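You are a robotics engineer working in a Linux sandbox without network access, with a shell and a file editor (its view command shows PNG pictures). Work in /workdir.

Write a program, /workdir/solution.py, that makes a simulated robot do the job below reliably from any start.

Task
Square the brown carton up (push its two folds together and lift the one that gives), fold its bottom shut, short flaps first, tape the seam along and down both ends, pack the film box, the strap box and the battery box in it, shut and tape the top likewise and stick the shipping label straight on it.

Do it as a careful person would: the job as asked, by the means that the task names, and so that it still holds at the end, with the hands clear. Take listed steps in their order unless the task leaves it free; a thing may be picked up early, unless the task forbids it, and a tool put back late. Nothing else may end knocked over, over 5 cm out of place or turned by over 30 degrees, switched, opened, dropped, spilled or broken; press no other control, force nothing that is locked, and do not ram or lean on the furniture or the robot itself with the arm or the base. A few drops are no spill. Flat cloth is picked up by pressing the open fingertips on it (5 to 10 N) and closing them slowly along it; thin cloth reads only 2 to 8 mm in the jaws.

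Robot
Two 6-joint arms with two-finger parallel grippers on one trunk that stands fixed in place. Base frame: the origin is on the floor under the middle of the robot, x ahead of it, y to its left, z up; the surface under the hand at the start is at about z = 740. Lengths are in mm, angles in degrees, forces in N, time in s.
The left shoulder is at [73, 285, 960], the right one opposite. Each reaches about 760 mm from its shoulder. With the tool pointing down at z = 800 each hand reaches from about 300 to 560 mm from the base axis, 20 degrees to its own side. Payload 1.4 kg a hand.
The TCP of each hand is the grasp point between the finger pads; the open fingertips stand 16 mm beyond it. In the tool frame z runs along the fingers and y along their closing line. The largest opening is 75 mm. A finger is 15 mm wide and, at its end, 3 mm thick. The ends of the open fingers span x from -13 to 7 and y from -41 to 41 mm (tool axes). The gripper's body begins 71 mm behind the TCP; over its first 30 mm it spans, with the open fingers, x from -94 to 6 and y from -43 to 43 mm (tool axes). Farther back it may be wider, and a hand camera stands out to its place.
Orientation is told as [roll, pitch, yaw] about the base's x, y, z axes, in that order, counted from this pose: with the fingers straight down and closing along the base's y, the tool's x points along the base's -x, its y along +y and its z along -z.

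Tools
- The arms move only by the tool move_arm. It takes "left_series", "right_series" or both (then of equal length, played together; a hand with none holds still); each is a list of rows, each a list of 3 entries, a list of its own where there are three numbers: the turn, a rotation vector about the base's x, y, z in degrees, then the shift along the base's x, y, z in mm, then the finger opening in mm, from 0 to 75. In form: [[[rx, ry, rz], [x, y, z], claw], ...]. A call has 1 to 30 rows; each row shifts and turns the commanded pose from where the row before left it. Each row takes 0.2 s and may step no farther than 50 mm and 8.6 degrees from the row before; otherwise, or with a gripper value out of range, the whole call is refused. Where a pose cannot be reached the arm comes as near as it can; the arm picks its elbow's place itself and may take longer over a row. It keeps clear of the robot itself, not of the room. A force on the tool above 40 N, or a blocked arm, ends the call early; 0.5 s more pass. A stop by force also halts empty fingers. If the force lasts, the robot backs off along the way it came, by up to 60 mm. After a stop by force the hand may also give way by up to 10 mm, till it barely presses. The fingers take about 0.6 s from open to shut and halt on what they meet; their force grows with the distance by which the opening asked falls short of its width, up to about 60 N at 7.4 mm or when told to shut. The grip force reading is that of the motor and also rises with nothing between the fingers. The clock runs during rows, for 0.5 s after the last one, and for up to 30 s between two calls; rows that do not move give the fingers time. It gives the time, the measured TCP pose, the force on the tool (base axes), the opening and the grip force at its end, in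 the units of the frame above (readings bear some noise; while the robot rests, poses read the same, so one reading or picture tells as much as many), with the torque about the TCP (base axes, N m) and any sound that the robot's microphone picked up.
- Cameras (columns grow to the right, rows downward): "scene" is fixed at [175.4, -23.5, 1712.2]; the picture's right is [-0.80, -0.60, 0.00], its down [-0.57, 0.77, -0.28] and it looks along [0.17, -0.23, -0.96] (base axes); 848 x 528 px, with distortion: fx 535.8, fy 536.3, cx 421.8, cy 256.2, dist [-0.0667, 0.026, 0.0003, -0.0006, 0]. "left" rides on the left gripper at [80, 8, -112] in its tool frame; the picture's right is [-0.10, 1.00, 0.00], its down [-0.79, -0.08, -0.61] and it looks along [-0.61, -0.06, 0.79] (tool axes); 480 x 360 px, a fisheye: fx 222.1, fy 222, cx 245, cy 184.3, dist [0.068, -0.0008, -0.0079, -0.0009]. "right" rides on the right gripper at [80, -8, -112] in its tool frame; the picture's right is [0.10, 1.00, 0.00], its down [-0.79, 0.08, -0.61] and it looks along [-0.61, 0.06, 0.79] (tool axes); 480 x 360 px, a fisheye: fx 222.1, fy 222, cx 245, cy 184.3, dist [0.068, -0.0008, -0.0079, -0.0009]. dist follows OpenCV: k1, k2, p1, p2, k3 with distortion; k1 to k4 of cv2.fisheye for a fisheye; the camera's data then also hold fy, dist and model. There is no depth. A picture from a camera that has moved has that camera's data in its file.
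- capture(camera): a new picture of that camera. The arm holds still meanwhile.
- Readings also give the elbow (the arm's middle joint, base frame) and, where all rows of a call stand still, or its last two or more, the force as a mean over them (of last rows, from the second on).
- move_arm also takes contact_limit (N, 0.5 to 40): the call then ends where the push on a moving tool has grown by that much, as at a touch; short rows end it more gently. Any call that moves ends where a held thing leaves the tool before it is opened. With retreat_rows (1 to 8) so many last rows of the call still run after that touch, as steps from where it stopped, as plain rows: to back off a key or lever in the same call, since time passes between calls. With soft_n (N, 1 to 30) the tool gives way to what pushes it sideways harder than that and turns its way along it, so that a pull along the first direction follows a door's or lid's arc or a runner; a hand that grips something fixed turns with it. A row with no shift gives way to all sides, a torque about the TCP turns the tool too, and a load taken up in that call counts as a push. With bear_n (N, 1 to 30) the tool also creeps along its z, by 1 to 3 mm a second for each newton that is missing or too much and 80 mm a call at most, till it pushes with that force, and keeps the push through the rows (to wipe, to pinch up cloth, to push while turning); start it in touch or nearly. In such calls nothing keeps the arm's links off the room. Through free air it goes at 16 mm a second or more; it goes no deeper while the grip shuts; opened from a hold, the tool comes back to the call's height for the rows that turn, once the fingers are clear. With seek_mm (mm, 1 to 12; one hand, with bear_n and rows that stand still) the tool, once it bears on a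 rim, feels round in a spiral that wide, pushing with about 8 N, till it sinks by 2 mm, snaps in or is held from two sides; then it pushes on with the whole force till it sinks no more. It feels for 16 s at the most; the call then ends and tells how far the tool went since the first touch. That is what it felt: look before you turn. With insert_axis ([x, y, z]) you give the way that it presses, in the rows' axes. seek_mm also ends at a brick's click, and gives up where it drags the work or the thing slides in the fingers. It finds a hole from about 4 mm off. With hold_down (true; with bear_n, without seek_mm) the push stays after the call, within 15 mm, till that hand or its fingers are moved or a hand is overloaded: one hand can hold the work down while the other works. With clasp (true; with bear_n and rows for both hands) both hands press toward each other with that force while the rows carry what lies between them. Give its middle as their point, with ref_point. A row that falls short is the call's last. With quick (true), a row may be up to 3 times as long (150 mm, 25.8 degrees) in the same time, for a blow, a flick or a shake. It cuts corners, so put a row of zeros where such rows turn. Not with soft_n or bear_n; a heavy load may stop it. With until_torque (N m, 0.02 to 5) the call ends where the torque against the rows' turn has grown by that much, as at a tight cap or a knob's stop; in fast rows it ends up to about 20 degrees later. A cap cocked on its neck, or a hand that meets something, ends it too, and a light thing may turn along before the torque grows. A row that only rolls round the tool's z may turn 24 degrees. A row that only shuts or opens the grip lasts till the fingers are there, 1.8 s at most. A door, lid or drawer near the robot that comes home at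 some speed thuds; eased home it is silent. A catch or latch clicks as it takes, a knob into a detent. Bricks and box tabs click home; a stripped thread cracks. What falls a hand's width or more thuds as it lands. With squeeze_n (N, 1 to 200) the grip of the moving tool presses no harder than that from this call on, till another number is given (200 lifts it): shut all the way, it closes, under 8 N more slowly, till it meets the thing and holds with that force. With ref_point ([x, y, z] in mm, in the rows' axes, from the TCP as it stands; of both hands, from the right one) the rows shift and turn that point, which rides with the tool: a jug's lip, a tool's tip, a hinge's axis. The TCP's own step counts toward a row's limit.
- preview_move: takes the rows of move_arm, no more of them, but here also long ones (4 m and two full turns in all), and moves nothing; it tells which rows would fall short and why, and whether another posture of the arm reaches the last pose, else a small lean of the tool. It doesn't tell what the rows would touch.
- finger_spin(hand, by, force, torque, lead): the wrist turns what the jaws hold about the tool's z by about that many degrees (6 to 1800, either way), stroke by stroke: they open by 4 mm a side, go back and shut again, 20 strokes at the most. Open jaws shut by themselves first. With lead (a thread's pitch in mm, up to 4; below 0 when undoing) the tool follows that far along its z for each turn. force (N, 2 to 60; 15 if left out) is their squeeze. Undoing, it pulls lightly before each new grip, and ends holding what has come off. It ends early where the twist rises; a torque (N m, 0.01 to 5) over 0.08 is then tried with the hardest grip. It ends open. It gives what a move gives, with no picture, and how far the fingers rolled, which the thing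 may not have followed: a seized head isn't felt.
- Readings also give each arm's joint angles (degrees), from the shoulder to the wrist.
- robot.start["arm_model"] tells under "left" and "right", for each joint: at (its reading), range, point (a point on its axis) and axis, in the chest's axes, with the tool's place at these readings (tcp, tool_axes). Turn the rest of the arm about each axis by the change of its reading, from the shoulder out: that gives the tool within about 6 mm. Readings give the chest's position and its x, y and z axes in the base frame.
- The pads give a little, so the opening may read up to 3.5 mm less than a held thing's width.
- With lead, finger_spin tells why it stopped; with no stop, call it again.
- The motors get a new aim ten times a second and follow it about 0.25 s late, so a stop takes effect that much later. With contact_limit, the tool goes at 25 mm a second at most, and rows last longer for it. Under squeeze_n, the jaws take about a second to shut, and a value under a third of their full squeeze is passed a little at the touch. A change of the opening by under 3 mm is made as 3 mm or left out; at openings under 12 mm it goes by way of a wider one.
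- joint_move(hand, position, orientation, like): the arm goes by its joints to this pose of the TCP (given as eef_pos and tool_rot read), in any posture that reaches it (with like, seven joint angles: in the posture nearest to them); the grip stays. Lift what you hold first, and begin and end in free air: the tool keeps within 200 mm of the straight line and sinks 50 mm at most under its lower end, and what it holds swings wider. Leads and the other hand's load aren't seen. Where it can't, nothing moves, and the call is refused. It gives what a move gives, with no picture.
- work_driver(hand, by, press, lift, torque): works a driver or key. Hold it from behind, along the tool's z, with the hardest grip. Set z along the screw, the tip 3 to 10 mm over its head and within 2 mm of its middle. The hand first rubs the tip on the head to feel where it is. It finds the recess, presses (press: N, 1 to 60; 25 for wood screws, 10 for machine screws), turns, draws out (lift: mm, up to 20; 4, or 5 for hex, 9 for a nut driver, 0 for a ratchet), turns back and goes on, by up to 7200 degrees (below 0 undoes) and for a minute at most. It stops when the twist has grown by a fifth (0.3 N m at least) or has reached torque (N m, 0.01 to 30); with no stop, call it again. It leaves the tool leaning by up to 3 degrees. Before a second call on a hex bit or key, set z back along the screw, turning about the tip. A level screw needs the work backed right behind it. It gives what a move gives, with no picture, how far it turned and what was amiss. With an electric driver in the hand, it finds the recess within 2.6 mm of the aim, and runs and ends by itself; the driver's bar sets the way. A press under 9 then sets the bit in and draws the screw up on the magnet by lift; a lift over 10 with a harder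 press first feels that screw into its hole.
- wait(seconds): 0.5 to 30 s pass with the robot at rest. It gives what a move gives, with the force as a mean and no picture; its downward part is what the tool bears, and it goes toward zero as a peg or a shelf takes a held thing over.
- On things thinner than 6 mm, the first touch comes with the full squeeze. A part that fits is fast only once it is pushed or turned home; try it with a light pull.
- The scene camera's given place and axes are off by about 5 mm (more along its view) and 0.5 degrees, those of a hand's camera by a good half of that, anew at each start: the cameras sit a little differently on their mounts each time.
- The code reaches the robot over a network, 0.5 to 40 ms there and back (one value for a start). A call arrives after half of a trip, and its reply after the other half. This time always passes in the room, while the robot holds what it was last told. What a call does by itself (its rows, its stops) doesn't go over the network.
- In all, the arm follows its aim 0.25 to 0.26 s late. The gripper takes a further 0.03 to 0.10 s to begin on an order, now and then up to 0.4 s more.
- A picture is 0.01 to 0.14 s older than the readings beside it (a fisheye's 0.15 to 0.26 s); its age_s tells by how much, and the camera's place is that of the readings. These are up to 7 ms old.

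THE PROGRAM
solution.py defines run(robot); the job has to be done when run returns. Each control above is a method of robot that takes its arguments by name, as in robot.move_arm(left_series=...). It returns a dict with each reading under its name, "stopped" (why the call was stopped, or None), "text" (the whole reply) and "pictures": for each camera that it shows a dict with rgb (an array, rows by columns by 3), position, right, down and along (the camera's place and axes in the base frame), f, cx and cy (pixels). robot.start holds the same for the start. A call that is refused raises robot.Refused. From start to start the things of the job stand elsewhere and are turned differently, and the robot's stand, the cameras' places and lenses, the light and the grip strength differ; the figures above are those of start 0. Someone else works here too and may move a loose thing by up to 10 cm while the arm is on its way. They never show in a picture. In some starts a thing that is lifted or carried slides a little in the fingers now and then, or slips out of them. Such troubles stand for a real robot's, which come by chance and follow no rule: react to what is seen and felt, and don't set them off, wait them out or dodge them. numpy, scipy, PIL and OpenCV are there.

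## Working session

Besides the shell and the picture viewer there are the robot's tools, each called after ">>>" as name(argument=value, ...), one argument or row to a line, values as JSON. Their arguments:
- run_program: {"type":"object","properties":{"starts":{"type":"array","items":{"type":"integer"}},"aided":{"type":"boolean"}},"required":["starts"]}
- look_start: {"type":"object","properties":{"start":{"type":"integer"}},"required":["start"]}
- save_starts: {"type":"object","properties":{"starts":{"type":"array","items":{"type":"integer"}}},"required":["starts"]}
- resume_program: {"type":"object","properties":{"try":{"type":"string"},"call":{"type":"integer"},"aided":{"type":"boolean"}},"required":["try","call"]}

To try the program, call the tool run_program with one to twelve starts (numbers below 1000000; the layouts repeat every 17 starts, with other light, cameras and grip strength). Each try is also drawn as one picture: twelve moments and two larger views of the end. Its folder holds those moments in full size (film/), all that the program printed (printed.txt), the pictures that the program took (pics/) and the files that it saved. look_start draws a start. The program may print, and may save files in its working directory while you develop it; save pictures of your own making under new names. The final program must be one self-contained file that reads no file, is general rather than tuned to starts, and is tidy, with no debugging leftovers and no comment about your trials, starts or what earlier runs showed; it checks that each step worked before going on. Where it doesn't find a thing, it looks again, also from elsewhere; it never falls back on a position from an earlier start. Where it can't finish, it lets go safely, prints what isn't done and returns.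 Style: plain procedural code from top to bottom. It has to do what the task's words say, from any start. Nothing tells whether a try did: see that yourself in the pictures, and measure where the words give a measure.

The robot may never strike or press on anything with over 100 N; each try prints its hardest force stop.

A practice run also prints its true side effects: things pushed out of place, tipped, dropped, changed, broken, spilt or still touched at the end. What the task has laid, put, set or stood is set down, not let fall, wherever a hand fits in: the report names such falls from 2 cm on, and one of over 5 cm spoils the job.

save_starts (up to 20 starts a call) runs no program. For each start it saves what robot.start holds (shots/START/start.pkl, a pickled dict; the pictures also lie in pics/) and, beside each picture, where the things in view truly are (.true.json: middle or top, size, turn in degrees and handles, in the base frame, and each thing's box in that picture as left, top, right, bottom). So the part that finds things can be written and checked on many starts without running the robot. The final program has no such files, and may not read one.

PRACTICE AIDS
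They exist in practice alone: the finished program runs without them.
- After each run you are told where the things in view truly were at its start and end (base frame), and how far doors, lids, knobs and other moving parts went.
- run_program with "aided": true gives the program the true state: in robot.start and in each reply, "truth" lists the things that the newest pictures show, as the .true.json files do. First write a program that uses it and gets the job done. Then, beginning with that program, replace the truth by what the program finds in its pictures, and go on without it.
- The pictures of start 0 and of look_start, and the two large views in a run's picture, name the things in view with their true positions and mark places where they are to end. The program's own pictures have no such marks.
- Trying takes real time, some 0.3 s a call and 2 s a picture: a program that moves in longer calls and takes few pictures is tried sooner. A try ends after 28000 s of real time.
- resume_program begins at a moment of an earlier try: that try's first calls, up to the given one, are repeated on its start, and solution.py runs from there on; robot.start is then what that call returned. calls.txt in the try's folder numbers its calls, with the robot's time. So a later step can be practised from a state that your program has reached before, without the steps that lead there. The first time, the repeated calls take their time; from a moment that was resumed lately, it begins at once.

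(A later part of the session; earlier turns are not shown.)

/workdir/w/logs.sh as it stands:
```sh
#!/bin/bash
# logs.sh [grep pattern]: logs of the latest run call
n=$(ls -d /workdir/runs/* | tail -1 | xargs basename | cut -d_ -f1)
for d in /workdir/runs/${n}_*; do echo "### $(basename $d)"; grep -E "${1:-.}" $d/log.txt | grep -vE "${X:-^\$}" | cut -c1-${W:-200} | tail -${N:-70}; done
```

```bash
cd /workdir/w; sed -n 400,790p job.py
```

```text
    p, R = at_handle(place, 120)[:2]
    inward = Rz(azimuth('right', p)) @ vec(-10, 0, 0)
    ways = [at(p + k * inward, R, claw=claw) for k in range(5)]
    return next((way for way in ways if margin('right', way) > 4), ways[-1])


def swivelled(place):
    """The gun's place once the closing jaws have turned it about its handle as far as the wrist needs."""
    handle = frame_of(place)(-60, -17, 0)
    places = [vec(*(handle - Rz(yaw) @ vec(-60, -17, 0))[:2], yaw) for yaw in place[2] + np.arange(30)]
    return next((p for p in places if min(margin('right', at_handle(p, up)) for up in (0, 70)) > 1.5), places[-1])


def take_gun():
    for attempt in range(5):
        travel(right=over_gun(swivelled(S.things['tape gun']), 75))
        if still_there('right', 'tape gun'):
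            place = S.things['tape gun'] = swivelled(S.things['tape gun'])
            move(speed=15, rest=1, right=[at_handle(place, 50), at_handle(place)])
            show('right')  # DEV
            grip(4, right=0)
            grip(3, right=0)
            if holds('right', 18, 27):
                S.load['right'] = (5, gun_point(18, -3))
                move(speed=15, rest=1, right=[at_handle(place, 60), over_gun(place)])
                show('right')  # DEV
                if holds('right', 18, 27):
                    return
                S.load['right'] = None
            grip(right=75)
    raise Trouble('the tape gun cannot be taken')


def put_gun_down():
    place = S.things['tape gun']
    move(swing=True, right=over_gun(place))
    move(speed=15, rest=1, right=[at_handle(place, 60), at_handle(place, 12)])
    S.load['right'] = None
    move(speed=8, rest=1, right=at_handle(place))
    grip(3, right=60)
    move(speed=20, right=[at_handle(place, 60), over_gun(place)])


def at_roller(place, y, up, slope, push=0, down=0):
    """The gun's roller on the line of the seam; at slope 90 its handle points straight up."""
    t = Rz(place[2])[:, 1]
    u, v = -cos(slope) * t - sin(slope) * UP, cos(slope) * UP - sin(slope) * t
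    R = frame(u * sin(GUN_LEAN) - np.cross(u, v) * cos(GUN_LEAN), x=u)
    return at(frame_of(place, S.hinge + 2)(0, y, up), R, gun_point(138, -48), push * t - down * UP)


def on_ridge(place, up, down=0, claw=75):
    """The open left fingers astride the long flaps."""
    way = tip(frame_of(place, S.hinge + 2)(0, 75, up), rpy(0, -46, place[2] - 78), -down * UP, claw)
    return eased('left', way, place[2] - 78)


def lay_strip():
    """The left hand holds the flaps shut, the right one tapes up the right end and past the middle of the seam."""
    place, S.heard = S.carton, []
    travel(left=on_ridge(place, 75))
    move(speed=8, rest=2, left=[on_ridge(place, 50), on_ridge(place, 25, 6, 70), on_ridge(place, 8, 9, 62)])
    show('left'); shot('hold')  # DEV
    move(swing=True, right=at_roller(place, -190, 60, 100))
    move(speed=15, right=at_roller(place, -150, -40, 108))
    for stages in ([(-126, -43, 108), (-126, -43, 108, 6)], [(-126, -10, 105, 6, -1)], [(-122, 10, 100, 3, -1), (-112, 20, 95, 1, -1)],
                   [(-100, 12, 90, 1, 4)], [(35, 12.5, 90, 1, 5)]):
        move(speed=8, rest=1, right=[at_roller(place, *stage) for stage in stages])
        roller(gun_point(138, -48))  # DEV
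    shot('taped')  # DEV
    unwound = sum('rip' in line for line in S.heard)
    move(speed=12, right=[at_roller(place, *stage) for stage in ((35, 14, 118, 0, 3), (20, 60, 120), (-150, 110, 105))])
    move(speed=15, left=on_ridge(place, 75))
    print('heard', unwound, S.heard)  # DEV
    return unwound > 0


def tape_half():
    for attempt in range(3):
        take_gun()
        see_flaps((45, 90), (90, 90))
        unwound = lay_strip()
        put_gun_down()
        if see_flaps((45, 90), (90, 90)) == (90, 90) and unwound:
            return
    raise Trouble('the tape does not stick')


def pushers(place, half, lever, out=0, up=0):
    """A shut hand on the carton's far side and one on its near side, set to turn it clockwise."""
    Z, middle = Rz(place[2]), vec(*place[:2], S.hinge - 33 + up)
    arm = Z @ vec(half + out, -lever, 0)
    return dict(left=eased('left', tip(middle - arm, rpy(0, -40, -42 + place[2] / 3), claw=0)),
                right=eased('right', at(middle + arm, Z @ DOWN, (7, 0, 16), claw=0)))


def turn_round():
    """Turns the carton by half a turn, in two quarters, so that its other end comes to the right."""
    for half, lever, offset in ((79, 88, 0), (114, 54, 90)):
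        start, end = S.carton + (0, 0, offset), S.work + (0, 0, -90)
        travel(**pushers(start, half, lever, 25, 70))
        move(speed=12, rest=1, **together(pushers(start, half, lever, 25), *[pushers(p, half, lever) for p in np.linspace(start, end, 7)]))
        show(); shot('spun')  # DEV
        move(speed=15, **together(pushers(end, half, lever, 25), pushers(end, half, lever, 25, 80)))
        S.carton = S.work + (0, 0, offset - 90)
        see_flaps((90, 90))


# ------------------------------------------------------------------ turning it over
def clasp(h, middle, yaw, pitch, dip, out=0, push=0):
    outside = Rz(yaw) @ vec(0, SIDE[h], 0)
    R = Rz(yaw) @ Ry(pitch) @ frame(vec(0, -SIDE[h] * cos(dip), -sin(dip)), x=(-1, 0, 0))
    return tip(middle + (116 + out) * outside, R, -push * outside, 0)


def carry_clasped(path):
    """Both hands clasp the end walls and take the carton through a row of middles, yaws and tilts."""
    hold = {h: max((min(leeway(h, clasp(h, middle, yaw, pitch + tilt, dip, 10)) for middle, yaw, tilt in path[::2]), pitch, dip)
                   for dip in (35, 45, 55) for pitch in range(-80, -15, 5)) for h in HANDS}
    print('clasp', hold)  # DEV

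    def both(middle, yaw, tilt, out=0, push=0):
        return {h: clasp(h, middle, yaw, hold[h][1] + tilt, hold[h][2], out, push) for h in HANDS}

    (middle, yaw, tilt), (end, last_yaw, last_tilt) = path[0], path[-1]
    travel(**both(middle + 60 * UP, yaw, last_tilt / 6, 45))
    move(speed=15, **both(*path[0], 25))
    move(speed=8, rest=2, **together(both(*path[0]), both(*path[0], 0, 7)))
    show(); shot('clasp')  # DEV
    move(speed=10, turn=4, rest=2, **together(*[both(*stage, 0, 7) for stage in path[1:]]))
    show(); shot('carried')  # DEV
    move(speed=8, rest=1, **both(*path[-1], 25))
    move(speed=20, **both(end + 50 * UP, last_yaw, last_tilt * 2 / 3, 60))
    S.carton = vec(*end[:2], last_yaw)


def tilt_over(goal, before, after):
    """Lays the carton on its far side. Its middle is so high above the table before and after.
    The hands tilt it past its balance, and the table turns it the rest of the way as it comes down."""
    places, path = np.linspace(S.carton, goal, 9), []
    for place, tilt, lift in zip(places, (0, 11, 22, 33, 44, 55, 66, 78, 90), (0, 20, 20, 20, 20, 20, 10, 0, -3)):
        path.append((vec(*place[:2], TABLE + before * cos(tilt) + after * sin(tilt) + lift), place[2], min(tilt, 68)))
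    carry_clasped(path)


def slide_to_work_place(*state):
    if (abs(S.carton - S.work) > (25, 25, 10)).any():
        carry_clasped([(vec(*place[:2], S.hinge - 50), place[2], 0) for place in np.linspace(S.carton, S.work, 3)])
        see_flaps(state)


def turn_over():
    tilt_over(S.work + (20, 0, 0), 126, 79)
    see_carton({1: lying_carton(90, 55)})
    tilt_over(S.work, 79, 55)
    S.hinge, S.height = 846, 1010
    see_flaps((0, 0))


def work_place():
    """Where the carton can stand and turn freely, with both hands reaching it."""
    def merit(place):
        ways = [('left', at_short_flap('left', place, -25, 55, 25)), ('left', at_short_flap('left', place, 22, -34, 8)),
                ('left', at_long_flap(place, 1, 0)), ('right', at_roller(place, -150, -40, 108)),
                ('left', clasp('left', vec(*place[:2], 792), 0, 0, 50, 10))]
        reach = min(leeway(h, way) for h, way in ways)
        return min(room(vec(*place[:2], TABLE)[None]) - 145, reach, 10) - np.hypot(place[0] - 430, place[1] + 180) / 12

    return max((vec(x, y, 0) for x in range(400, 451, 10) for y in range(-180, -330, -10) if S.edge + 90 < x < max(S.edge + 245, 401)), key=merit)


# ------------------------------------------------------------------ packing
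def at_box(name, place, lean=0, off=0, roll=0, up=0, claw=None):
    """A hand across a box, its camera toward the box's yaw. With lean its fingers point away from there."""
    u = Rz(place[2])[:, 0]
    p = vec(*place[:2], TABLE + BOXES[name][1][2] - 3 + up) + off * u
    return at(p, turned(u * roll) @ frame(-UP * cos(lean) - u * sin(lean), x=u), claw=claw)


def access(h, name, place, *how):
    """The leeway of a hand at a box and on its way up from there."""
    least = leeway(h, at_box(name, place, *how), (name,))
    if least < 3:
        return least - 50
    low = at_box(name, place, *how, 60)
    return min(least, *[leeway(h, between(low, raised(h, low), t), (name,)) for t in (0, 0.25, 0.5)])


def packing_grip(name, place):
    """The best upright grip of the right hand, as the carton needs it: its leeway, the turn of the box's yaw, and how."""
    off = 22 * (name == 'battery box')
    return max((min(access('right', name, place + (0, 0, turn), 0, off, roll), 30) - abs(roll) / 3, turn, (0, off, roll))
               for turn in (0, 180) for roll in (-12, 0, 12))


def relay(name):
    """A hand, a grip and a free spot with which a box gets into the reach of the packing grip."""
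    size, place = BOXES[name][1], S.things[name]
    outline = block(np.linspace(-0.5, 0.5, 5) * size[0], np.linspace(-0.5, 0.5, 3) * size[1], (0,))
    spots = [vec(x, y, yaw) for x in range(int(max(S.edge + 60, 270)), int(S.edge + 330), 30) for y in range(-480, 181, 30)
             for yaw in range(0, 180, 30) if 250 < np.hypot(x - 60, y + 300) < 545]
    spots = [(packing_grip(name, p)[0], p) for p in spots if room(frame_of(p, TABLE)(outline), but=(name,)) > 22]
    spots = sorted(spots, key=lambda t: -t[0])[:150]
    plans = []
    for h in HANDS:
        grips = [(min(access(h, name, place + (0, 0, turn), lean, off, roll), 25) - abs(lean) / 10 - off / 10 - abs(roll) / 3, turn, lean, off, roll)
                 for turn in (0, 180) for lean in (-30, -15, 0, 15, 30, 40, 50) for off in (0, size[0] / 2 - 18) for roll in (-20, -10, 0, 10, 20)]
        for taking, turn, lean, off, roll in sorted(grips)[-2:]:
            for again, goal in spots if taking > -20 else ():
                for end in (0, 180):
                    merit = min(taking + 5, again, access(h, name, goal + (0, 0, end), lean, off, 0))
                    plans.append((min(merit, 25) - np.linalg.norm((goal - place)[:2]) / 100, h, turn, (lean, off, roll), goal + (0, 0, end)))
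    if not plans:
        raise Trouble('the %s is out of reach' % name)
    return max(plans, key=lambda plan: plan[0])


def pick_box(h, name, turn, how):
    def way(up, claw=None):
        return at_box(name, S.things[name] + (0, 0, turn), *how, up, claw)

    breadth = BOXES[name][1][1]
    travel(**{h: way(70, 75)})
    if not still_there(h, name):
        return False
    move(speed=15, rest=1, **{h: [way(35), way(0)]})
    show(h)  # DEV
    grip(3, **{h: breadth - 12})
    move(speed=15, rest=1, **{h: way(50)})
    show(h)  # DEV
    if holds(h, breadth - 6, breadth + 6):
        return True
    grip(**{h: 75})
    find(name)
    return False


def set_box_down(h, name, goal, lean, off):
    def way(up):
        return at_box(name, goal, lean, off, 0, up)

    travel(**{h: way(50)})
    move(speed=12, rest=1, **{h: way(-2)})
    grip(2, **{h: 75})
    move(speed=20, **{h: way(60)})
    S.things[name] = goal
    find(name)


def put_in(name):
    """The two long boxes go side by side on the floor, the small one across them, all clear of the short flaps."""
    size, W, Z = BOXES[name][1], frame_of(S.carton), Rz(S.carton[2])
    if name == 'battery box':
        ways = [at(W(*p), Z @ DOWN) for p in ((-38, 2, 975), (-38, 2, 845), (-33, 2, 814))]
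    else:
        side, floor = 1 if name == 'film box' else -1, 748 + size[2]
        stages = (0, -12, 975, 0), (15, -12, 850, 6), (30, -6, 822, 12), (38, 0, 815, 14), (38, 0, floor + 3, 14)
        ways = [at(W(side * x, y, z), Z @ Ry(-side * roll) @ rpy(0, 0, 90)) for x, y, z, roll in stages]
    ways[0] = eased('right', ways[0])
    travel(right=ways[0])
    move(speed=10, rest=1, right=ways[1:])
    show('right'); shot('in')  # DEV
    held = holds('right', size[1] - 6, size[1] + 6)
    grip(2, right=size[1] + 10)
    move(speed=15, right=ways[-2::-1])
    return held


def pack(name):
    for attempt in range(6):
        S.things['carton'] = S.carton
        merit, turn, how = packing_grip(name, S.things[name])
        if merit < 8:
            merit, h, turn, how, goal = relay(name)
            print(' relay', name, round(merit), h, turn, how, goal)  # DEV
            park(*[other for other in HANDS if other != h])
            if pick_box(h, name, turn, how):
                set_box_down(h, name, goal, *how[:2])
        elif pick_box('right', name, turn, how):
            print(' direct', name, round(merit), turn, how)  # DEV
            if put_in(name):
                del S.things[name]
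                see_flaps((0, 0))
                return
            find(name)
    raise Trouble('the %s cannot be brought into the carton' % name)


def pack_boxes():
    find(*BOXES)
    S.things['carton'] = S.carton
    for name in sorted(('film box', 'strap box'), key=lambda name: -packing_grip(name, S.things[name])[0]) + ['battery box']:
        pack(name)
    del S.things['carton']
    S.work = work_place()
    slide_to_work_place(0, 0)


# ------------------------------------------------------------------ the label, and tidying up
def at_label(place, z, roll, along, up, slope, claw=None):
    """The left fingers above and below a label that lies at place and height z, so far along it."""
    return tip(frame_of(place, z)(along, 0, up), rpy(0, slope - 90, place[2]) @ Rz(roll), claw=claw)


def label_goal():
    return vec(*frame_of(S.carton)(32, 0, 0)[:2], S.carton[2] - 90)


def fetch_label():
    """Pinches the end of the label that stands out of the feeder and peels it off. Tells the hand's roll."""
    def way(roll, slope, along, up, claw=None):
        return at_label(S.things['label'], 815, roll, along, up, slope, claw)

    def merit(how):
        ways = [way(*how, -42, 0), way(*how, -120, 45), at_label(label_goal(), 848, how[0], -38, 12, 20)]
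        return min(*[leeway('left', way, ('label',)) for way in ways], 15) - how[1] / 5

    for attempt in range(4):
        how = max(((roll, slope) for roll in (90, -90) for slope in (15, 22, 30, 38)), key=merit)
        print('label', how, round(merit(how)))  # DEV
        travel(left=way(*how, -95, 45, 40))
        if still_there('left', 'label'):
            move(speed=10, rest=2, left=[way(*how, -75, 6), way(*how, -42, 0)])
            show('left'); shot('label', 130, c=vec(*S.things['label'][:2], 815))  # DEV
            grip(3, left=0)
            move(speed=8, left=[way(*how, -80, 10), way(*how, -120, 45)])
            move(speed=15, left=way(*how, -120, 140))
            show('left'); shot('held', cam='left')  # DEV
            return how[0]
    raise Trouble('the label cannot be taken')


def stick_label():
    roll = fetch_label()
    goal = label_goal()
    W, R = frame_of(goal, 848), rpy(0, -15, 20)
    travel(left=at_label(goal, 848, roll, -20, 100, 20))
    move(speed=6, rest=1, left=[at_label(goal, 848, roll, -30, 35, 20), at_label(goal, 848, roll, -38, 12, 20)])
    show('left'); shot('lay', 130)  # DEV
    travel(right=tip(W(35, 0, 40), R, claw=0))
    move(speed=8, rest=2, right=[tip(W(35, 0, 0), R), tip(W(35, 0, 0), R, -5 * UP)])
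    grip(3, left=14)
    move(speed=8, left=at_label(goal, 848, roll, -83, 20, 20))
    move(speed=20, left=at_label(goal, 848, roll, -100, 85, 20))
    show('right'); shot('laid', 130)  # DEV
    for along, across in ((35, 0), (-5, 0), (-42, 22), (-42, -22), (42, -22), (42, 22)):
        p = W(along, across, 0)
        move(speed=12, rest=1, right=[tip(p + 20 * UP, R), tip(p, R), tip(p, R, -5 * UP)])
        move(speed=12, right=[tip(p, R), tip(p + 20 * UP, R)])
    see_flaps((90, 90))


def straighten_gun():
    """Sets the gun back as it first lay, with the hand the other way round."""
    def way(place, up=0, claw=None):
        return eased('right', at(frame_of(place, 769 + up)(-50, -17, 0), rpy(0, -5, place[2]), claw=claw), place[2])

    for attempt in range(4):
        if (abs(S.things['tape gun'] - S.gun_home) < (20, 20, 10)).all():
            return
        travel(right=way(S.things['tape gun'], 110, 75))
        if still_there('right', 'tape gun'):
            move(speed=15, rest=1, right=way(S.things['tape gun']))
            grip(4, right=0)
            move(speed=10, turn=3, rest=2, right=[way(S.things['tape gun'], 10), way(S.gun_home, 10), way(S.gun_home)])
            grip(3, right=60)
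            move(speed=20, right=way(S.gun_home, 120))
            find('tape gun')
    raise Trouble('the tape gun lies askew')


SHUT = [('fold the short flaps', fold_short_flaps), ('fold the long flaps', fold_long_flaps), ('tape one end', tape_half),
        ('turn the carton round', turn_round), ('tape the other end', tape_half)]
STEPS = [('find the things', survey), ('square the carton up', square_up), ('stand it on end', stand_up),
         *[(what + ' (bottom)', step) for what, step in SHUT], ('turn the carton over', turn_over), ('pack the boxes', pack_boxes),
         *[(what + ' (top)', step) for what, step in SHUT], ('put the tape gun back', straighten_gun), ('stick the label on', stick_label)]


def run(robot):
    start_arms(robot)
    for number, (what, step) in enumerate(STEPS):
        if skip(number): continue  # DEV
        try:
            step()
        except (Trouble, robot.Refused) as trouble:
            print('Could not %s: %s.' % (what, trouble))
            return
```

```bash
cd /workdir/w; cat see.py; cat dbg.py
```

```text
from core import *  # DEV


# ------------------------------------------------------------------ cameras
def project(pic, P):
    x, y, z = np.moveaxis((P - pic['position']) @ pic['axes'], -1, 0)
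    k = pic['dist']
    if pic['model'] == 'fisheye':
        r = np.hypot(x, y) + 1e-9
        t = np.minimum(np.arctan2(r, z), 1.5)
        u, v = np.array([x, y]) * t * np.polyval([*k[3::-1], 1], t * t) / r
    else:
        x, y = np.array([x, y]) / np.maximum(z, 1)
        r2 = x * x + y * y
        s = 1 + r2 * (k[0] + r2 * (k[1] + r2 * k[4]))
        u = x * s + 2 * k[2] * x * y + k[3] * (r2 + 2 * x * x)
        v = y * s + 2 * k[3] * x * y + k[2] * (r2 + 2 * y * y)
    return np.stack([pic['f'] * u + pic['cx'], pic['fy'] * v + pic['cy']], -1)


def placed(pic, errors):
    """The picture with its camera's place, corrected by the errors of the camera and its arm."""
    camera = pic['camera']
    p, R = (0, np.eye(3)) if camera == 'scene' else fk(camera, pic['joints'], arm_model(camera, errors[6:]))
    return dict(pic, position=p + R @ (pic['place'] + errors[:3]), axes=R @ turned(errors[3:6]) @ pic['turn'])


def take(camera):
    """A new picture. Its tones are redness, blueness and lightness, counted from the table's."""
    pic = dict(S.robot.capture(camera=camera)['pictures'][camera], camera=camera)
    pic['place'], pic['turn'] = np.array(pic['position']), np.array([pic['right'], pic['down'], pic['along']]).T
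    if camera != 'scene':
        p, R = read_pose(camera)
        pic.update(place=(pic['place'] - p) @ R, turn=R.T @ pic['turn'], joints=joints(camera))
    r, g, b = np.log(cv2.GaussianBlur(pic['rgb'].astype(np.float32), (0, 0), 0.7) + 4).transpose(2, 0, 1)
    tones = np.dstack([r - g, b - g, g])
    teal = (abs(r - g + 0.4) < 0.22) & (abs(b - g) < 0.18) & (g > 4)
    if teal.mean() > 0.04 or camera not in S.teal:
        S.teal[camera] = np.median(tones[teal], axis=0) if teal.any() else vec(-0.34, -0.02, 4.8)
    pic['tones'] = (tones - S.teal[camera]).astype(np.float32)
    S.keep(pic)  # DEV
    return placed(pic, S.errors[camera])


def sample(image, uv):
    return cv2.remap(image, uv.astype(np.float32), None, cv2.INTER_LINEAR, borderValue=(9, 9, 9))


COLOURS = {'table': ((-0.25, 0.16), (-0.09, 0.12), (-1.3, 0.6)),
           'floor': ((0.33, 0.55), (-0.2, 0.1), (-1.3, 0.6)),
           'brown': ((0.44, 0.8), (-0.58, -0.2), (-1.6, 0.6)),
           'deep brown': ((0.55, 0.85), (-0.85, -0.35), (-3, -0.6)),
           'green': ((-1.2, 0.2), (-0.7, -0.13), (-1.6, 0.6)),
           'blue': ((-1.2, 0.22), (0.17, 1.2), (-1.8, 0.6)),
           'cream': ((0.27, 0.5), (-0.19, 0.02), (-0.6, 1.2)),
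           'white': ((0.22, 0.48), (-0.1, 0.12), (0.1, 1.2)),
           'dark': ((0.1, 0.48), (-0.1, 0.25), (-3, -0.12)),
           'orange': ((0.66, 1.1), (-1.6, -0.58), (-1.8, 0.6)),
           'red': ((1.12, 3), (-0.5, 0.2), (-2.5, 0.3))}


def coloured(tones, colour):
    low, high = np.array(COLOURS[colour]).T
    match = ((tones > low) & (tones < high)).all(-1).astype(np.float32)
    return np.maximum(match, coloured(tones, 'deep brown')) if colour == 'brown' else match


# ------------------------------------------------------------------ finding things
def block(x, y, z):
    return np.array([(a, b, c) for a in x for b in y for c in z], float)


def drum(x, y, radius, z):
    return np.array([(x + radius * cos(a), y + radius * sin(a), c) for a in range(0, 360, 20) for c in z])


def frame_of(place, z=0):
    """Turns coordinates of a thing at place (x, y, yaw) into those of the base."""
    return lambda *p: vec(place[0], place[1], z) + np.squeeze(np.array(p, float)) @ Rz(place[2]).T


def plan_view(pic, centre, half, step):
    """The picture as it lies on the level plane through centre, with x down the rows."""
    grid = np.arange(-(half // step), half // step + 1) * step
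    P = centre + np.dstack([*np.meshgrid(grid, grid, indexing='ij'), np.zeros((len(grid),) * 2)])
    return dict(tones=sample(pic['tones'], project(pic, P)), points=P, eye=pic['position'], step=step)


def paint(view, shape, place):
    """Which of a shape's layers each pixel of the view would show, 0 for none."""
    eye, corner = view['eye'], view['points'][0, 0]
    image = np.zeros(view['tones'].shape[:2], np.uint8)
    for number, (colour, solids) in enumerate(shape, 1):
        for solid in solids:
            rays = frame_of(place)(solid) - eye
            P = eye + rays * ((corner[2] - eye[2]) / np.minimum(rays[:, 2:], -5))
            outline = cv2.convexHull(((P - corner)[:, 1::-1] / view['step'] * 16).astype(np.int32))
            cv2.fillConvexPoly(image, outline, number, shift=4)
    return image


def evidence(view, shape):
    """For each layer of a shape, how far each pixel speaks for it or against it."""
    table = coloured(view['tones'], 'table')
    return [coloured(view['tones'], colour) - table for colour, solids in shape]


def extent(shape):
    P = np.vstack([solid for colour, solids in shape for solid in solids])
    return (P[:, 2].min() + P[:, 2].max()) / 2, np.hypot(P[:, 0], P[:, 1]).max()


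def ring(image, gap, breadth):
    near, far = [cv2.dilate(image, np.ones((2 * n + 1,) * 2)) > 0 for n in (gap, gap + breadth)]
    return far & ~near


def search(pic, shape, near, reach, turn):
    """The rough place, within reach and turn of near, that suits a shape standing free on the table."""
    z, radius = extent(shape)
    half = radius * 1.3 + 60
    view, small = [plan_view(pic, vec(*near[:2], z), h, 4) for h in (half + reach, half)]
    inside = evidence(view, shape)
    around = coloured(view['tones'], 'table') - coloured(view['tones'], shape[-1][0])
    best, rim = [], len(small['tones']) // 2
    for yaw in near[2] + np.arange(-turn, turn + 1, 6):
        image = paint(small, shape, (*near[:2], yaw))
        pairs = [(w, image == number) for number, w in enumerate(inside, 1)] + [(0.7 * around, ring(image, 1, 3))]
        score = sum(cv2.matchTemplate(w, np.float32(mask / (mask.sum() + 1)), cv2.TM_CCORR) for w, mask in pairs)
        i, j = np.unravel_index(score.argmax(), score.shape)
        best.append((score.max(), *view['points'][i + rim, j + rim, :2], yaw))
    return np.array(max(best)[1:])


def fit(pic, shape, place):
    """The best place near the given one, and how well it suits: 1 if the shape has its colours all over,
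    less where bare table shows within its outline or its colour goes on outside."""
    z, radius = extent(shape)
    view = plan_view(pic, vec(*place[:2], z), radius * 1.5 + 70, 1 + radius // 120 * 0.5)
    weights = evidence(view, shape)

    def shown(p):
        image = paint(view, shape, p)
        return np.concatenate([w[image == number] for number, w in enumerate(weights, 1)])

    ways = [np.array(w) * (1, 1, 60 / radius) for w in np.vstack([np.eye(3), -np.eye(3)])]
    score = shown(place).sum()
    for step in (8, 4, 2, 1):
        for _ in range(12):
            better, p = max(((shown(place + step * w).sum(), place + step * w) for w in ways), key=lambda t: t[0])
            if better <= score:
                break
            score, place = better, p
    within = shown(place)
    spilt = np.sum(weights[-1][ring(paint(view, shape, place), 0, 20)] > 0)
    return place, (within.sum() - spilt) / (len(within) + 1)


def locate(pic, shape, near, reach=110, turn=30):
    return fit(pic, shape, search(pic, shape, near, reach, turn))


def lying_carton(angle, far=126):
    """The carton on its side, its side walls at that angle to the table."""
    low = [block((-126, far), (y,), (743,)) for y in (-113, 113)]
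    high = [edge + vec(0, -154 * cos(angle), 5 + 150 * sin(angle)) for edge in low]
    return [('brown', [np.vstack(wall) for wall in (low, high, (low[0], high[0]), (low[1], high[1]))])]


def standing_carton(hinge, long=0, short=0, angle=90):
    """The carton on end, with its upper flaps folded in by so many degrees."""
    solids = [block((-78, 78), (-113, 113), (TABLE, hinge))]
    for s in (1, -1):
        solids.append(np.vstack([block((s * (78 - r * sin(long)),), (-111, 111), (hinge + r * cos(long),)) for r in (0, 75)]))
        solids.append(np.vstack([block((-74, 74), (s * (113 - r * sin(short)),), (hinge + r * cos(short),)) for r in (0, 72)]))
    skew = np.array([[sin(angle), -cos(angle), 0], [0, 1, 0], [0, 0, 1]])
    return [('brown', [solid @ skew for solid in solids])]


BOXES = {'film box': ('green', vec(114, 56, 38)), 'strap box': ('cream', vec(100, 50, 40)),
         'battery box': ('blue', vec(76, 48, 30))}
SHAPES = {name: [(colour, [block(*np.outer(size[:2], (-0.5, 0.5)), (TABLE, TABLE + size[2]))])]
          for name, (colour, size) in BOXES.items()}
SHAPES['tape gun'] = [('orange', [drum(37, 8, 54, (745, 793))]),
                      ('red', [drum(37, 8, 35, (796,)), block((-150, -26), (-29, -5), (754, 784))])]
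SHAPES['label'] = [('dark', [block((-34, 85), (-60, 60), (TABLE, 813))]),
                   ('white', [block((-57, 57), (-38, 38), (815,))])]
FLAT_CARTON = [('brown', [block((-125, 125), (-258, 108), (745, 751))])]


# ------------------------------------------------------------------ calibration
SPREAD = {'scene': [6] * 3 + [0.5] * 3, 'landmarks': [50, 50, 10] + [20] * 4}
SPREAD['left'] = SPREAD['right'] = [2.5] * 3 + [0.3] * 3 + [9, 9, 5, 0.7, 0.7, 0.1] + [1, 1, 1, 2.5, 2, 4]


def landmarks(marks):
    """Points on the edges of the flat carton and of the table, and the edges' outward normals."""
    carton = [(x, s * (185 if abs(x) < 50 else 182), 750 - 2.5 * s, 0, s, 0)
              for x in (-110, -90, -70, -30, -10, 10, 30, 70, 90, 110) for s in (1, -1)]
    carton += [(s * 126, y, 752.5, s, 0, 0) for y in range(-175, 25, 12) for s in (1, -1)]
    carton += [(s * 124, y, 747, s, 0, 0) for y in range(50, 180, 20) for s in (1, -1)]
    carton = np.array(carton, float)
    near, far, right, left = marks[3:]
    table = [(x, y, TABLE, s, 0, 0) for x, s in ((near, -1), (far, 1)) for y in np.linspace(right + 30, left - 30, 40)]
    table += [(x, y, TABLE, 0, s, 0) for y, s in ((right, -1), (left, 1)) for x in np.linspace(near + 30, far - 30, 24)]
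    both = np.vstack([np.c_[frame_of(marks)(carton[:, :3] - vec(0, 75, 0)), carton[:, 3:] @ Rz(marks[2]).T], table])
    return both[:, :3], both[:, 3:], np.arange(len(both)) < len(carton)


def edges(pic, marks, reach):
    """Looks across each landmark for its edge: which were found, where, and the way across."""
    P, normal, of_carton = landmarks(marks)
    uv = project(pic, P)
    across = (project(pic, P + np.cross(normal, UP)) - uv)[:, ::-1] * (1, -1)
    across *= np.sign(((project(pic, P + normal) - uv) * across).sum(1, keepdims=True))
    across /= np.linalg.norm(across, axis=1, keepdims=True) + 1e-9
    steps = np.arange(-reach - 4, reach + 4.1, 0.5)
    lines = uv[:, None] + steps[:, None] * across[:, None]
    tones, rgb = sample(pic['tones'], lines), sample(pic['rgb'].astype(np.float32), lines)
    brown, table, floor = [coloured(tones, colour) for colour in ('brown', 'table', 'floor')]

    def ahead(a, n):
        return np.roll(a, -n, 1)

    fits = np.where(of_carton[:, None], ahead(brown, -5) * ahead(brown, -8) * (1 - ahead(brown, 5)) * ahead(table, 8),
                    ahead(table, -5) * ahead(table, -8) * ahead(floor, 5) * ahead(floor, 8))
    signal = np.where(of_carton[:, None], rgb[..., 0], rgb[..., 1] - rgb[..., 0])
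    drop = ahead(signal, -2) - ahead(signal, 2)
    best = (drop * fits)[:, 8:-8].argmax(1) + 8
    rows, around = np.arange(len(P))[:, None], best[:, None] + np.arange(-3, 4)
    weight = np.maximum(drop[rows, around] - 0.3 * drop[rows, best[:, None]], 1e-9)
    offset = (weight * steps[around]).sum(1) / weight.sum(1)
    found = (drop * fits)[rows[:, 0], best] > 10
    return found, (uv + across * offset[:, None])[found], across[found]


def calibrate(pics, marks):
    """Finds the errors of arms and cameras with which all pictures agree about the landmarks.
    Returns the landmarks and the pixels by which they still disagree."""
    cuts = np.cumsum([len(s) for s in SPREAD.values()])[:-1]
    spread = np.concatenate(list(SPREAD.values()))

    def parts(x):
        errors = dict(zip(SPREAD, np.split(x * spread, cuts)))
        return errors, marks + errors['landmarks']

    def misses(x, seen):
        errors, now = parts(x)
        P = landmarks(now)[0]
        return np.concatenate([((project(placed(pic, errors[pic['camera']]), P[found]) - uv) * across).sum(1)
                               for pic, (found, uv, across) in zip(pics, seen)])

    x = np.zeros(len(spread))
    for reach in (40, 30, 20, 12, 8, 5, 3, 3):
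        errors, now = parts(x)
        seen = [edges(placed(pic, errors[pic['camera']]), now, reach) for pic in pics]
        miss = misses(x, seen)
        slope = np.array([misses(x + d, seen) - miss for d in np.eye(len(x)) * 0.01]).T / 0.01
        step = np.zeros(len(x))
        for _ in range(8):
            weighted = slope.T * (0.5 / (1 + ((miss + slope @ step) / (0.2 * reach)) ** 2))
            step = -np.linalg.solve(weighted @ slope + np.eye(len(x)), weighted @ miss + x)
        x += step
    S.errors, now = parts(x)
    S.arm = {h: arm_model(h, S.errors[h][6:]) for h in HANDS}
    return now, np.median(abs(miss))


def table_edges(pic):
    """Its near, far, right and left edge, as far as the picture shows the table."""
    view = plan_view(pic, vec(550, -200, TABLE), 900, 4)
    table = cv2.morphologyEx(coloured(view['tones'], 'table'), cv2.MORPH_OPEN, np.ones((5, 5)))
    P = view['points'][table > 0]
    return np.r_[np.percentile(P[:, 0], (0.2, 99.8)), np.percentile(P[:, 1], (0.2, 99.8))]
"""development hooks: logging against the truth, pictures, saved states for resuming"""
from see import *
import pickle,os,sys,time
np.set_printoptions(precision=1,suppress=True,linewidth=200)
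ST='/workdir/w/st3/';os.makedirs(ST,exist_ok=True)
class D: first=0;last=99;calls=0;k=0;truth={};dry=False;shots=True;robot=None;key=None;pics=[]
def I(a): return '['+' '.join(str(int(round(x))) for x in a)+']'
class Counted:
    def __init__(s,r): s.r=r;s.start=r.start;s.Refused=r.Refused
    def __getattr__(s,n):
        def call(**k):
            D.calls+=1;r=getattr(s.r,n)(**k)
            if n=='capture' and 'truth' in r: D.truth={t['name']:t for t in r['truth']}
            return r
        return call
def begin(job,robot,last=99,shots=True):
    sys.stdout=open('log.txt','w',buffering=1)
    D.first,D.last,D.calls,D.k,D.state,D.shots,D.pics=0,last,0,0,None,shots,[];S.keep=lambda p:D.pics.append({k:v for k,v in p.items() if k!='tones'}|dict(truth=D.truth,call=D.calls,teal=S.teal[p['camera']]))
    r=robot.start
    if r['time']>0:
        key=np.array([r['time'],r['left_eef_pos'][0],r['right_eef_pos'][1]])
        d,_,f=min((np.abs((np.array([float(x) for x in f[:-4].split('_')])-key)*[2,1,1]).max(),-os.path.getmtime(ST+f),f) for f in os.listdir(ST))
        assert d<3,('no state',d)
        D.first,D.calls,D.state=pickle.load(open(ST+f,'rb'))
    try: job.run(Counted(robot))
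    finally:
        if not D.dry: pickle.dump(dict(pics=D.pics,errors=S.errors),open('D.pkl','wb'))
        print('END t',S.reply['time'],'calls',D.calls)
def skip(n):
    if n<D.first or n>D.last+1: return True
    if n==D.first and D.state: S.__dict__.update(D.state)
    r=S.reply
    if not D.dry: pickle.dump((n,D.calls,{k:v for k,v in S.__dict__.items() if k not in('robot','reply','keep')}),open(ST+'%s_%s_%s.pkl'%(r['time'],r['left_eef_pos'][0],r['right_eef_pos'][1]),'wb'))
    print('== step',n,'call',D.calls,'t',r['time']);return n>D.last
def show(*hs):
    for h in hs or HANDS:
        p,R=pose(h);a=S.aim[h]
        print(f" {h[0]} tip{I(p+16*R[:,2])} err{I(p+16*R[:,2]-a[0]-16*a[1][:,2])}{I(turn_of(R@a[1].T))} F{I(S.reply[h+'_wrist_force'])} w{width(h)}")
def crop(pic,c,r,name,im=None):
    u,v=project(pic,c);k=int(r*pic['f']/np.linalg.norm(c-pic['position']))
    im=cv2.getRectSubPix(np.ascontiguousarray(pic['rgb'][:,:,::-1]) if im is None else im,(2*k,2*k),(float(u),float(v)))
    D.k+=1;cv2.imwrite(f's{D.k:02d}_{name}.png',cv2.resize(im,(400,400),interpolation=cv2.INTER_CUBIC))
def ang():
    s=''
    for n,t in sorted(D.truth.items()):
        if 'now' in t and abs(t['now'])>1: s+=' '+''.join(w[:2] for w in n.split()[2:])+f"={t['now']:.0f}"
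    t=D.truth.get('brown carton');return s+(f" {I(t['centre'])} {t['yaw']} {t['tilt']}" if t else '')
def shot(name,r=250,cam='scene',c=None):
    if D.dry or not D.shots: return
    pic=take(cam);print('   ',name,ang())
    if cam=='scene': crop(pic,vec(*S.carton[:2],850) if c is None else c,r,name)
    else: D.k+=1;cv2.imwrite(f's{D.k:02d}_{name}.png',cv2.resize(pic['rgb'][:,:,::-1],(400,300),interpolation=cv2.INTER_AREA))
def overlay(pic,shape,place,im=None,col=(0,255,255)):
    im=pic['rgb'][:,:,::-1].copy() if im is None else im
    for c,solids in shape:
        for s in solids: cv2.polylines(im,[cv2.convexHull((project(pic,frame_of(place)(s))*16).astype(np.int32))],True,col,1,cv2.LINE_AA,4)
    return im
def versus(name,place,quality,pic,key=None,shapes=None):
    if place is None: print('  see',name,'nothing');return
    t=D.truth.get({'label':'shipping label','tape gun':'red tape gun'}.get(name,name))
    if name=='carton':
        tr=ang()
        if D.shots and key!=0: crop(pic,vec(*place[:2],850),250,'see',overlay(pic,shapes[key],place))
    else: tr=f"true {I(t.get('centre',t.get('top')))} {t['yaw']}" if t else ''
    print(f"  see {name} {pic['camera']} {I(place)} q{quality:.2f} {key if key is not None else ''}",tr)
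def roller(point):
    p,R=pose('right');a=S.aim['right'];print(' roller',I((p+R@point-vec(*S.carton[:2],S.hinge+2))@Rz(S.carton[2])),I(turn_of(R@a[1].T)),'F',I(S.reply['right_wrist_force']),width('right'),len(S.heard))
```

```bash
cd /workdir/w; N=45 X="see (label|film|strap|batt)|^calib|^  *[-0-9]" ./logs.sh; ls ../runs/074_start24/*.png ../runs/074_start29/*.png
```

```text
### 074_start24
== step 5 call 158 t 325.1
  see tape gun right [418 -513 11] q0.64  true [414 -516 769] 10.0
 r tip[360 -538 749] err[-6 3 -5][0 1 -1] F[0 -2 3] w75.0
 r tip[337 -513 876] err[2 2 2][-1 -1 0] F[4 -4 -4] w21.8
  see carton scene [420 -152 -11] q0.89 (45, 90)  babofl=46 batofl=2 bawa=93 frbofl=29 lebofl=88 ribofl=93 riwa=87 [342 -134 866] -100.0 90
 l tip[445 -75 914] err[12 3 -10][2 -4 1] F[0 0 8] w61.8
    hold  babofl=46 batofl=-2 bawa=92 frbofl=29 frtofl=2 lebofl=95 letofl=1 lewa=88 ribofl=93 riwa=88 [315 -135 866] -94.0 90
 roller [2 -114 -31] [1 -2 1] F [2 -8 0] 21.8 0
 roller [5 -107 6] [2 -3 2] F [-2 -6 -10] 21.8 0
 roller [12 -106 29] [0 -2 0] F [-3 -2 -10] 21.8 0
 roller [-22 -110 -18] [-2 5 0] F [1 -1 -1] 21.8 0
 roller [-37 -89 -23] [-19 11 -6] F [-6 -13 -5] 21.8 0
    taped  babofl=48 batofl=4 bawa=93 frbofl=29 lebofl=98 letofl=1 lewa=87 ribofl=93 riwa=87 [309 -78 876] -112.0 91
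heard 0 []
  see carton scene [363 -89 -28] q0.93 (90, 90)  [292 -47 866] -117.0 90
  see tape gun right [415 -503 16] q0.62  true [412 -505 769] 15.0
 r tip[361 -532 750] err[-4 2 -3][0 1 -1] F[0 -1 2] w74.8
 r tip[336 -509 875] err[2 1 2][-1 -1 0] F[4 -4 -4] w21.8
  see carton scene [364 -87 -30] q0.93 (45, 90)  babofl=40 bawa=93 ribofl=93 riwa=87 [292 -47 866] -117.0 90
 l tip[416 -23 914] err[15 -1 -10][1 -4 0] F[2 -1 9] w61.8
    hold  babofl=46 batofl=-1 bawa=93 frbofl=28 frtofl=2 lebofl=96 letofl=1 lewa=87 ribofl=93 [270 -42 866] -113.0 90
 roller [-7 -115 -42] [2 1 1] F [-4 -6 -3] 21.8 0
 roller [0 -101 -1] [3 -2 0] F [0 -10 -8] 21.8 0
 roller [2 -98 24] [1 -1 0] F [2 -5 -9] 21.8 0
 roller [-1 -109 9] [-1 1 0] F [0 -7 -1] 21.8 0
 roller [11 -63 4] [-18 9 3] F [4 -28 -9] 23.8 0
    taped  babofl=43 batofl=3 bawa=92 frbofl=28 lebofl=98 letofl=1 lewa=88 ribofl=93 riwa=88 [290 7 867] -123.0 90
heard 0 []
  see carton scene [342 -37 -21] q0.91 (90, 90)  [268 -2 866] -111.0 90
  see tape gun right [412 -499 16] q0.67  true [408 -500 769] 15.0
 r tip[360 -528 749] err[-3 3 -5][0 0 -1] F[0 -2 2] w74.8
 r tip[334 -507 876] err[3 0 3][-1 -1 0] F[4 -4 -4] w21.8
  see carton scene [342 -37 -21] q0.91 (90, 90)  ribofl=93 [268 -2 866] -111.0 90
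 l tip[384 34 919] err[15 1 -5][1 -4 0] F[1 0 10] w62.0
    hold  babofl=52 bawa=92 frbofl=28 frtofl=1 lebofl=88 letofl=1 lewa=88 ribofl=93 [248 2 866] -106.0 90
 roller [-9 -112 -41] [2 1 1] F [-4 -6 -4] 21.8 0
 roller [3 -90 9] [5 -3 0] F [1 -10 -9] 21.8 0
 roller [2 -91 27] [3 -1 1] F [3 -5 -9] 21.8 0
 roller [-12 -99 -1] [0 3 1] F [2 -5 -6] 21.8 0
 roller [-17 -74 -16] [-18 12 2] F [-2 -18 -9] 22.0 0
    taped  babofl=45 batofl=2 bawa=93 frbofl=28 lebofl=98 letofl=1 lewa=87 ribofl=93 riwa=87 [256 63 873] -119.0 92
heard 0 []
  see carton scene [310 7 -12] q0.86 (90, 90)  [234 32 866] -103.0 90
Could not tape one end (bottom): the tape does not stick.
END t 554.2 calls 253
### 074_start29
== step 4 call 137 t 292.6
 l tip[467 -208 978] err[1 -1 7][-1 -1 0] F[-7 5 0] w2.5
    pinch  bawa=93 lebofl=92 lewa=87 ribofl=95 riwa=87 [321 -295 866] -90.0 90
 l tip[411 -206 923] err[-3 1 -2][0 0 0] F[2 0 8] w2.5
    down  babofl=81 batofl=3 bawa=93 lebofl=92 lewa=87 ribofl=95 riwa=87 [324 -297 866] -90.0 90
 l tip[313 -206 970] err[1 0 0][0 0 1] F[-3 7 -1] w2.5
    pinch  babofl=46 batofl=1 bawa=93 lebofl=92 lewa=87 ribofl=94 riwa=87 [321 -290 867] -89.0 90
 l tip[368 -207 925] err[2 -1 0][0 0 1] F[-1 2 7] w2.5
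    down  babofl=46 batofl=1 bawa=92 frbofl=80 frtofl=1 lebofl=92 lewa=88 ribofl=94 riwa=88 [319 -295 867] -89.0 90
  see carton scene [391 -279 -3] q0.89 (45, 90)  [319 -281 866] -92.0 90
== step 5 call 169 t 356.7
  see tape gun right [412 -661 11] q0.80  true [414 -666 769] 10.0
 r tip[359 -687 753] err[-1 1 0][0 0 0] F[0 1 3] w75.0
 r tip[363 -687 869] err[2 1 -5][0 0 0] F[-1 0 -8] w21.7
  see carton nothing
  see carton left [387 -290 -4] q0.55 (90, 90)  babofl=46 batofl=1 bawa=93 frbofl=46 frtofl=1 lebofl=92 lewa=87 ribofl=94 riwa=87 [319 -281 866] -92.0 90
 l tip[403 -224 919] err[10 -9 -5][-1 -3 0] F[4 -5 12] w62.0
    hold  babofl=86 batofl=2 bawa=92 frbofl=90 lebofl=92 lewa=88 ribofl=94 [320 -281 866] -92.0 90
 roller [-11 -90 -37] [6 1 2] F [2 -7 -3] 21.7 1
 roller [-8 -86 5] [5 -1 3] F [0 -3 -7] 21.7 1
 roller [9 -105 34] [0 -3 1] F [-1 0 -8] 21.7 1
 roller [-19 -93 -6] [2 4 0] F [3 -5 -1] 21.7 1
 roller [-41 -29 -28] [-9 9 -4] F [-4 -8 -6] 21.7 2
    taped  babofl=78 bawa=93 frbofl=90 lebofl=92 lewa=87 ribofl=94 riwa=87 [308 -188 866] -98.0 90
heard 2 ['heard: rip', 'heard: rip', 'heard: snap']
  see carton scene [351 -178 -15] q0.90 (90, 90)  [280 -169 866] -104.0 90
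== step 6 call 206 t 448.9
 l tip[498 -235 894] err[-2 -2 7][0 0 0] F[-9 9 -1] w0.0
 r tip[322 -400 881] err[0 -4 -3][-1 0 0] F[6 -2 1] w0.0
    spun  babofl=49 bawa=88 frbofl=53 lebofl=92 lewa=92 ribofl=94 riwa=92 [469 -238 866] 174.0 90
  see carton scene [462 -309 -95] q0.90 (90, 90)  [469 -238 866] 174.0 90
STOP ['left hand out of reach, approached as far as the arm can: row 4 (row 4: the arm would meet the other arm; short by 14.0 mm and 2.0 degrees)']
STOP ['left hand out of reach, approached as far as the arm can: row 2 (row 2: the arm would meet the other arm; short by 21.0 mm and 2.0 degrees)']
 l tip[322 -245 1002] err[0 0 0][0 0 0] F[0 1 3] w0.0
 r tip[611 -374 955] err[0 0 0][0 0 0] F[-7 1 -1] w0.0
    spun  babofl=49 bawa=88 frbofl=53 lebofl=92 lewa=92 ribofl=94 riwa=92 [469 -238 866] 174.0 90
  see carton scene [304 -306 15] q0.76 (90, 90)  frbofl=52 ribofl=93 riwa=87 [311 -329 895] 172.0 180
== step 7 call 227 t 505.1
  see tape gun right [414 -660 12] q0.82  true [417 -666 769] 11.0
 r tip[364 -685 745] err[1 3 -9][0 0 0] F[-1 -1 2] w75.0
 r tip[368 -685 864] err[5 3 -9][1 0 1] F[-1 0 -7] w21.7
  see carton nothing
  see carton nothing
Could not tape the other end (bottom): the carton is not to be seen as it should be.
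END t 532.1 calls 240
../runs/074_start24/film.png
../runs/074_start24/s01_open.png
../runs/074_start24/s02_open.png
../runs/074_start24/s03_astride.png
../runs/074_start24/s04_102.png
../runs/074_start24/s05_135.png
../runs/074_start24/s06_see.png
../runs/074_start24/s07_flap.png
../runs/074_start24/s08_hang.png
../runs/074_start24/s09_stand.png
../runs/074_start24/s10_see.png
../runs/074_start24/s11_short.png
../runs/074_start24/s12_short.png
../runs/074_start24/s13_short.png
../runs/074_start24/s14_see.png
../runs/074_start24/s15_pinch.png
../runs/074_start24/s16_down.png
../runs/074_start24/s17_pinch.png
../runs/074_start24/s18_down.png
../runs/074_start24/s19_see.png
../runs/074_start24/s20_see.png
../runs/074_start24/s21_hold.png
../runs/074_start24/s22_taped.png
../runs/074_start24/s23_see.png
../runs/074_start24/s24_see.png
../runs/074_start24/s25_hold.png
../runs/074_start24/s26_taped.png
../runs/074_start24/s27_see.png
../runs/074_start24/s28_see.png
../runs/074_start24/s29_hold.png
../runs/074_start24/s30_taped.png
../runs/074_start24/s31_see.png
../runs/074_start29/film.png
../runs/074_start29/s01_open.png
../runs/074_start29/s02_open.png
../runs/074_start29/s03_astride.png
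../runs/074_start29/s04_102.png
../runs/074_start29/s05_135.png
../runs/074_start29/s06_see.png
../runs/074_start29/s07_flap.png
../runs/074_start29/s08_hang.png
../runs/074_start29/s09_stand.png
../runs/074_start29/s10_see.png
../runs/074_start29/s11_short.png
../runs/074_start29/s12_short.png
../runs/074_start29/s13_short.png
../runs/074_start29/s14_see.png
../runs/074_start29/s15_pinch.png
../runs/074_start29/s16_down.png
../runs/074_start29/s17_pinch.png
../runs/074_start29/s18_down.png
../runs/074_start29/s19_see.png
../runs/074_start29/s20_see.png
../runs/074_start29/s21_hold.png
../runs/074_start29/s22_taped.png
../runs/074_start29/s23_see.png
../runs/074_start29/s24_spun.png
../runs/074_start29/s25_see.png
../runs/074_start29/s26_spun.png
../runs/074_start29/s27_see.png
```

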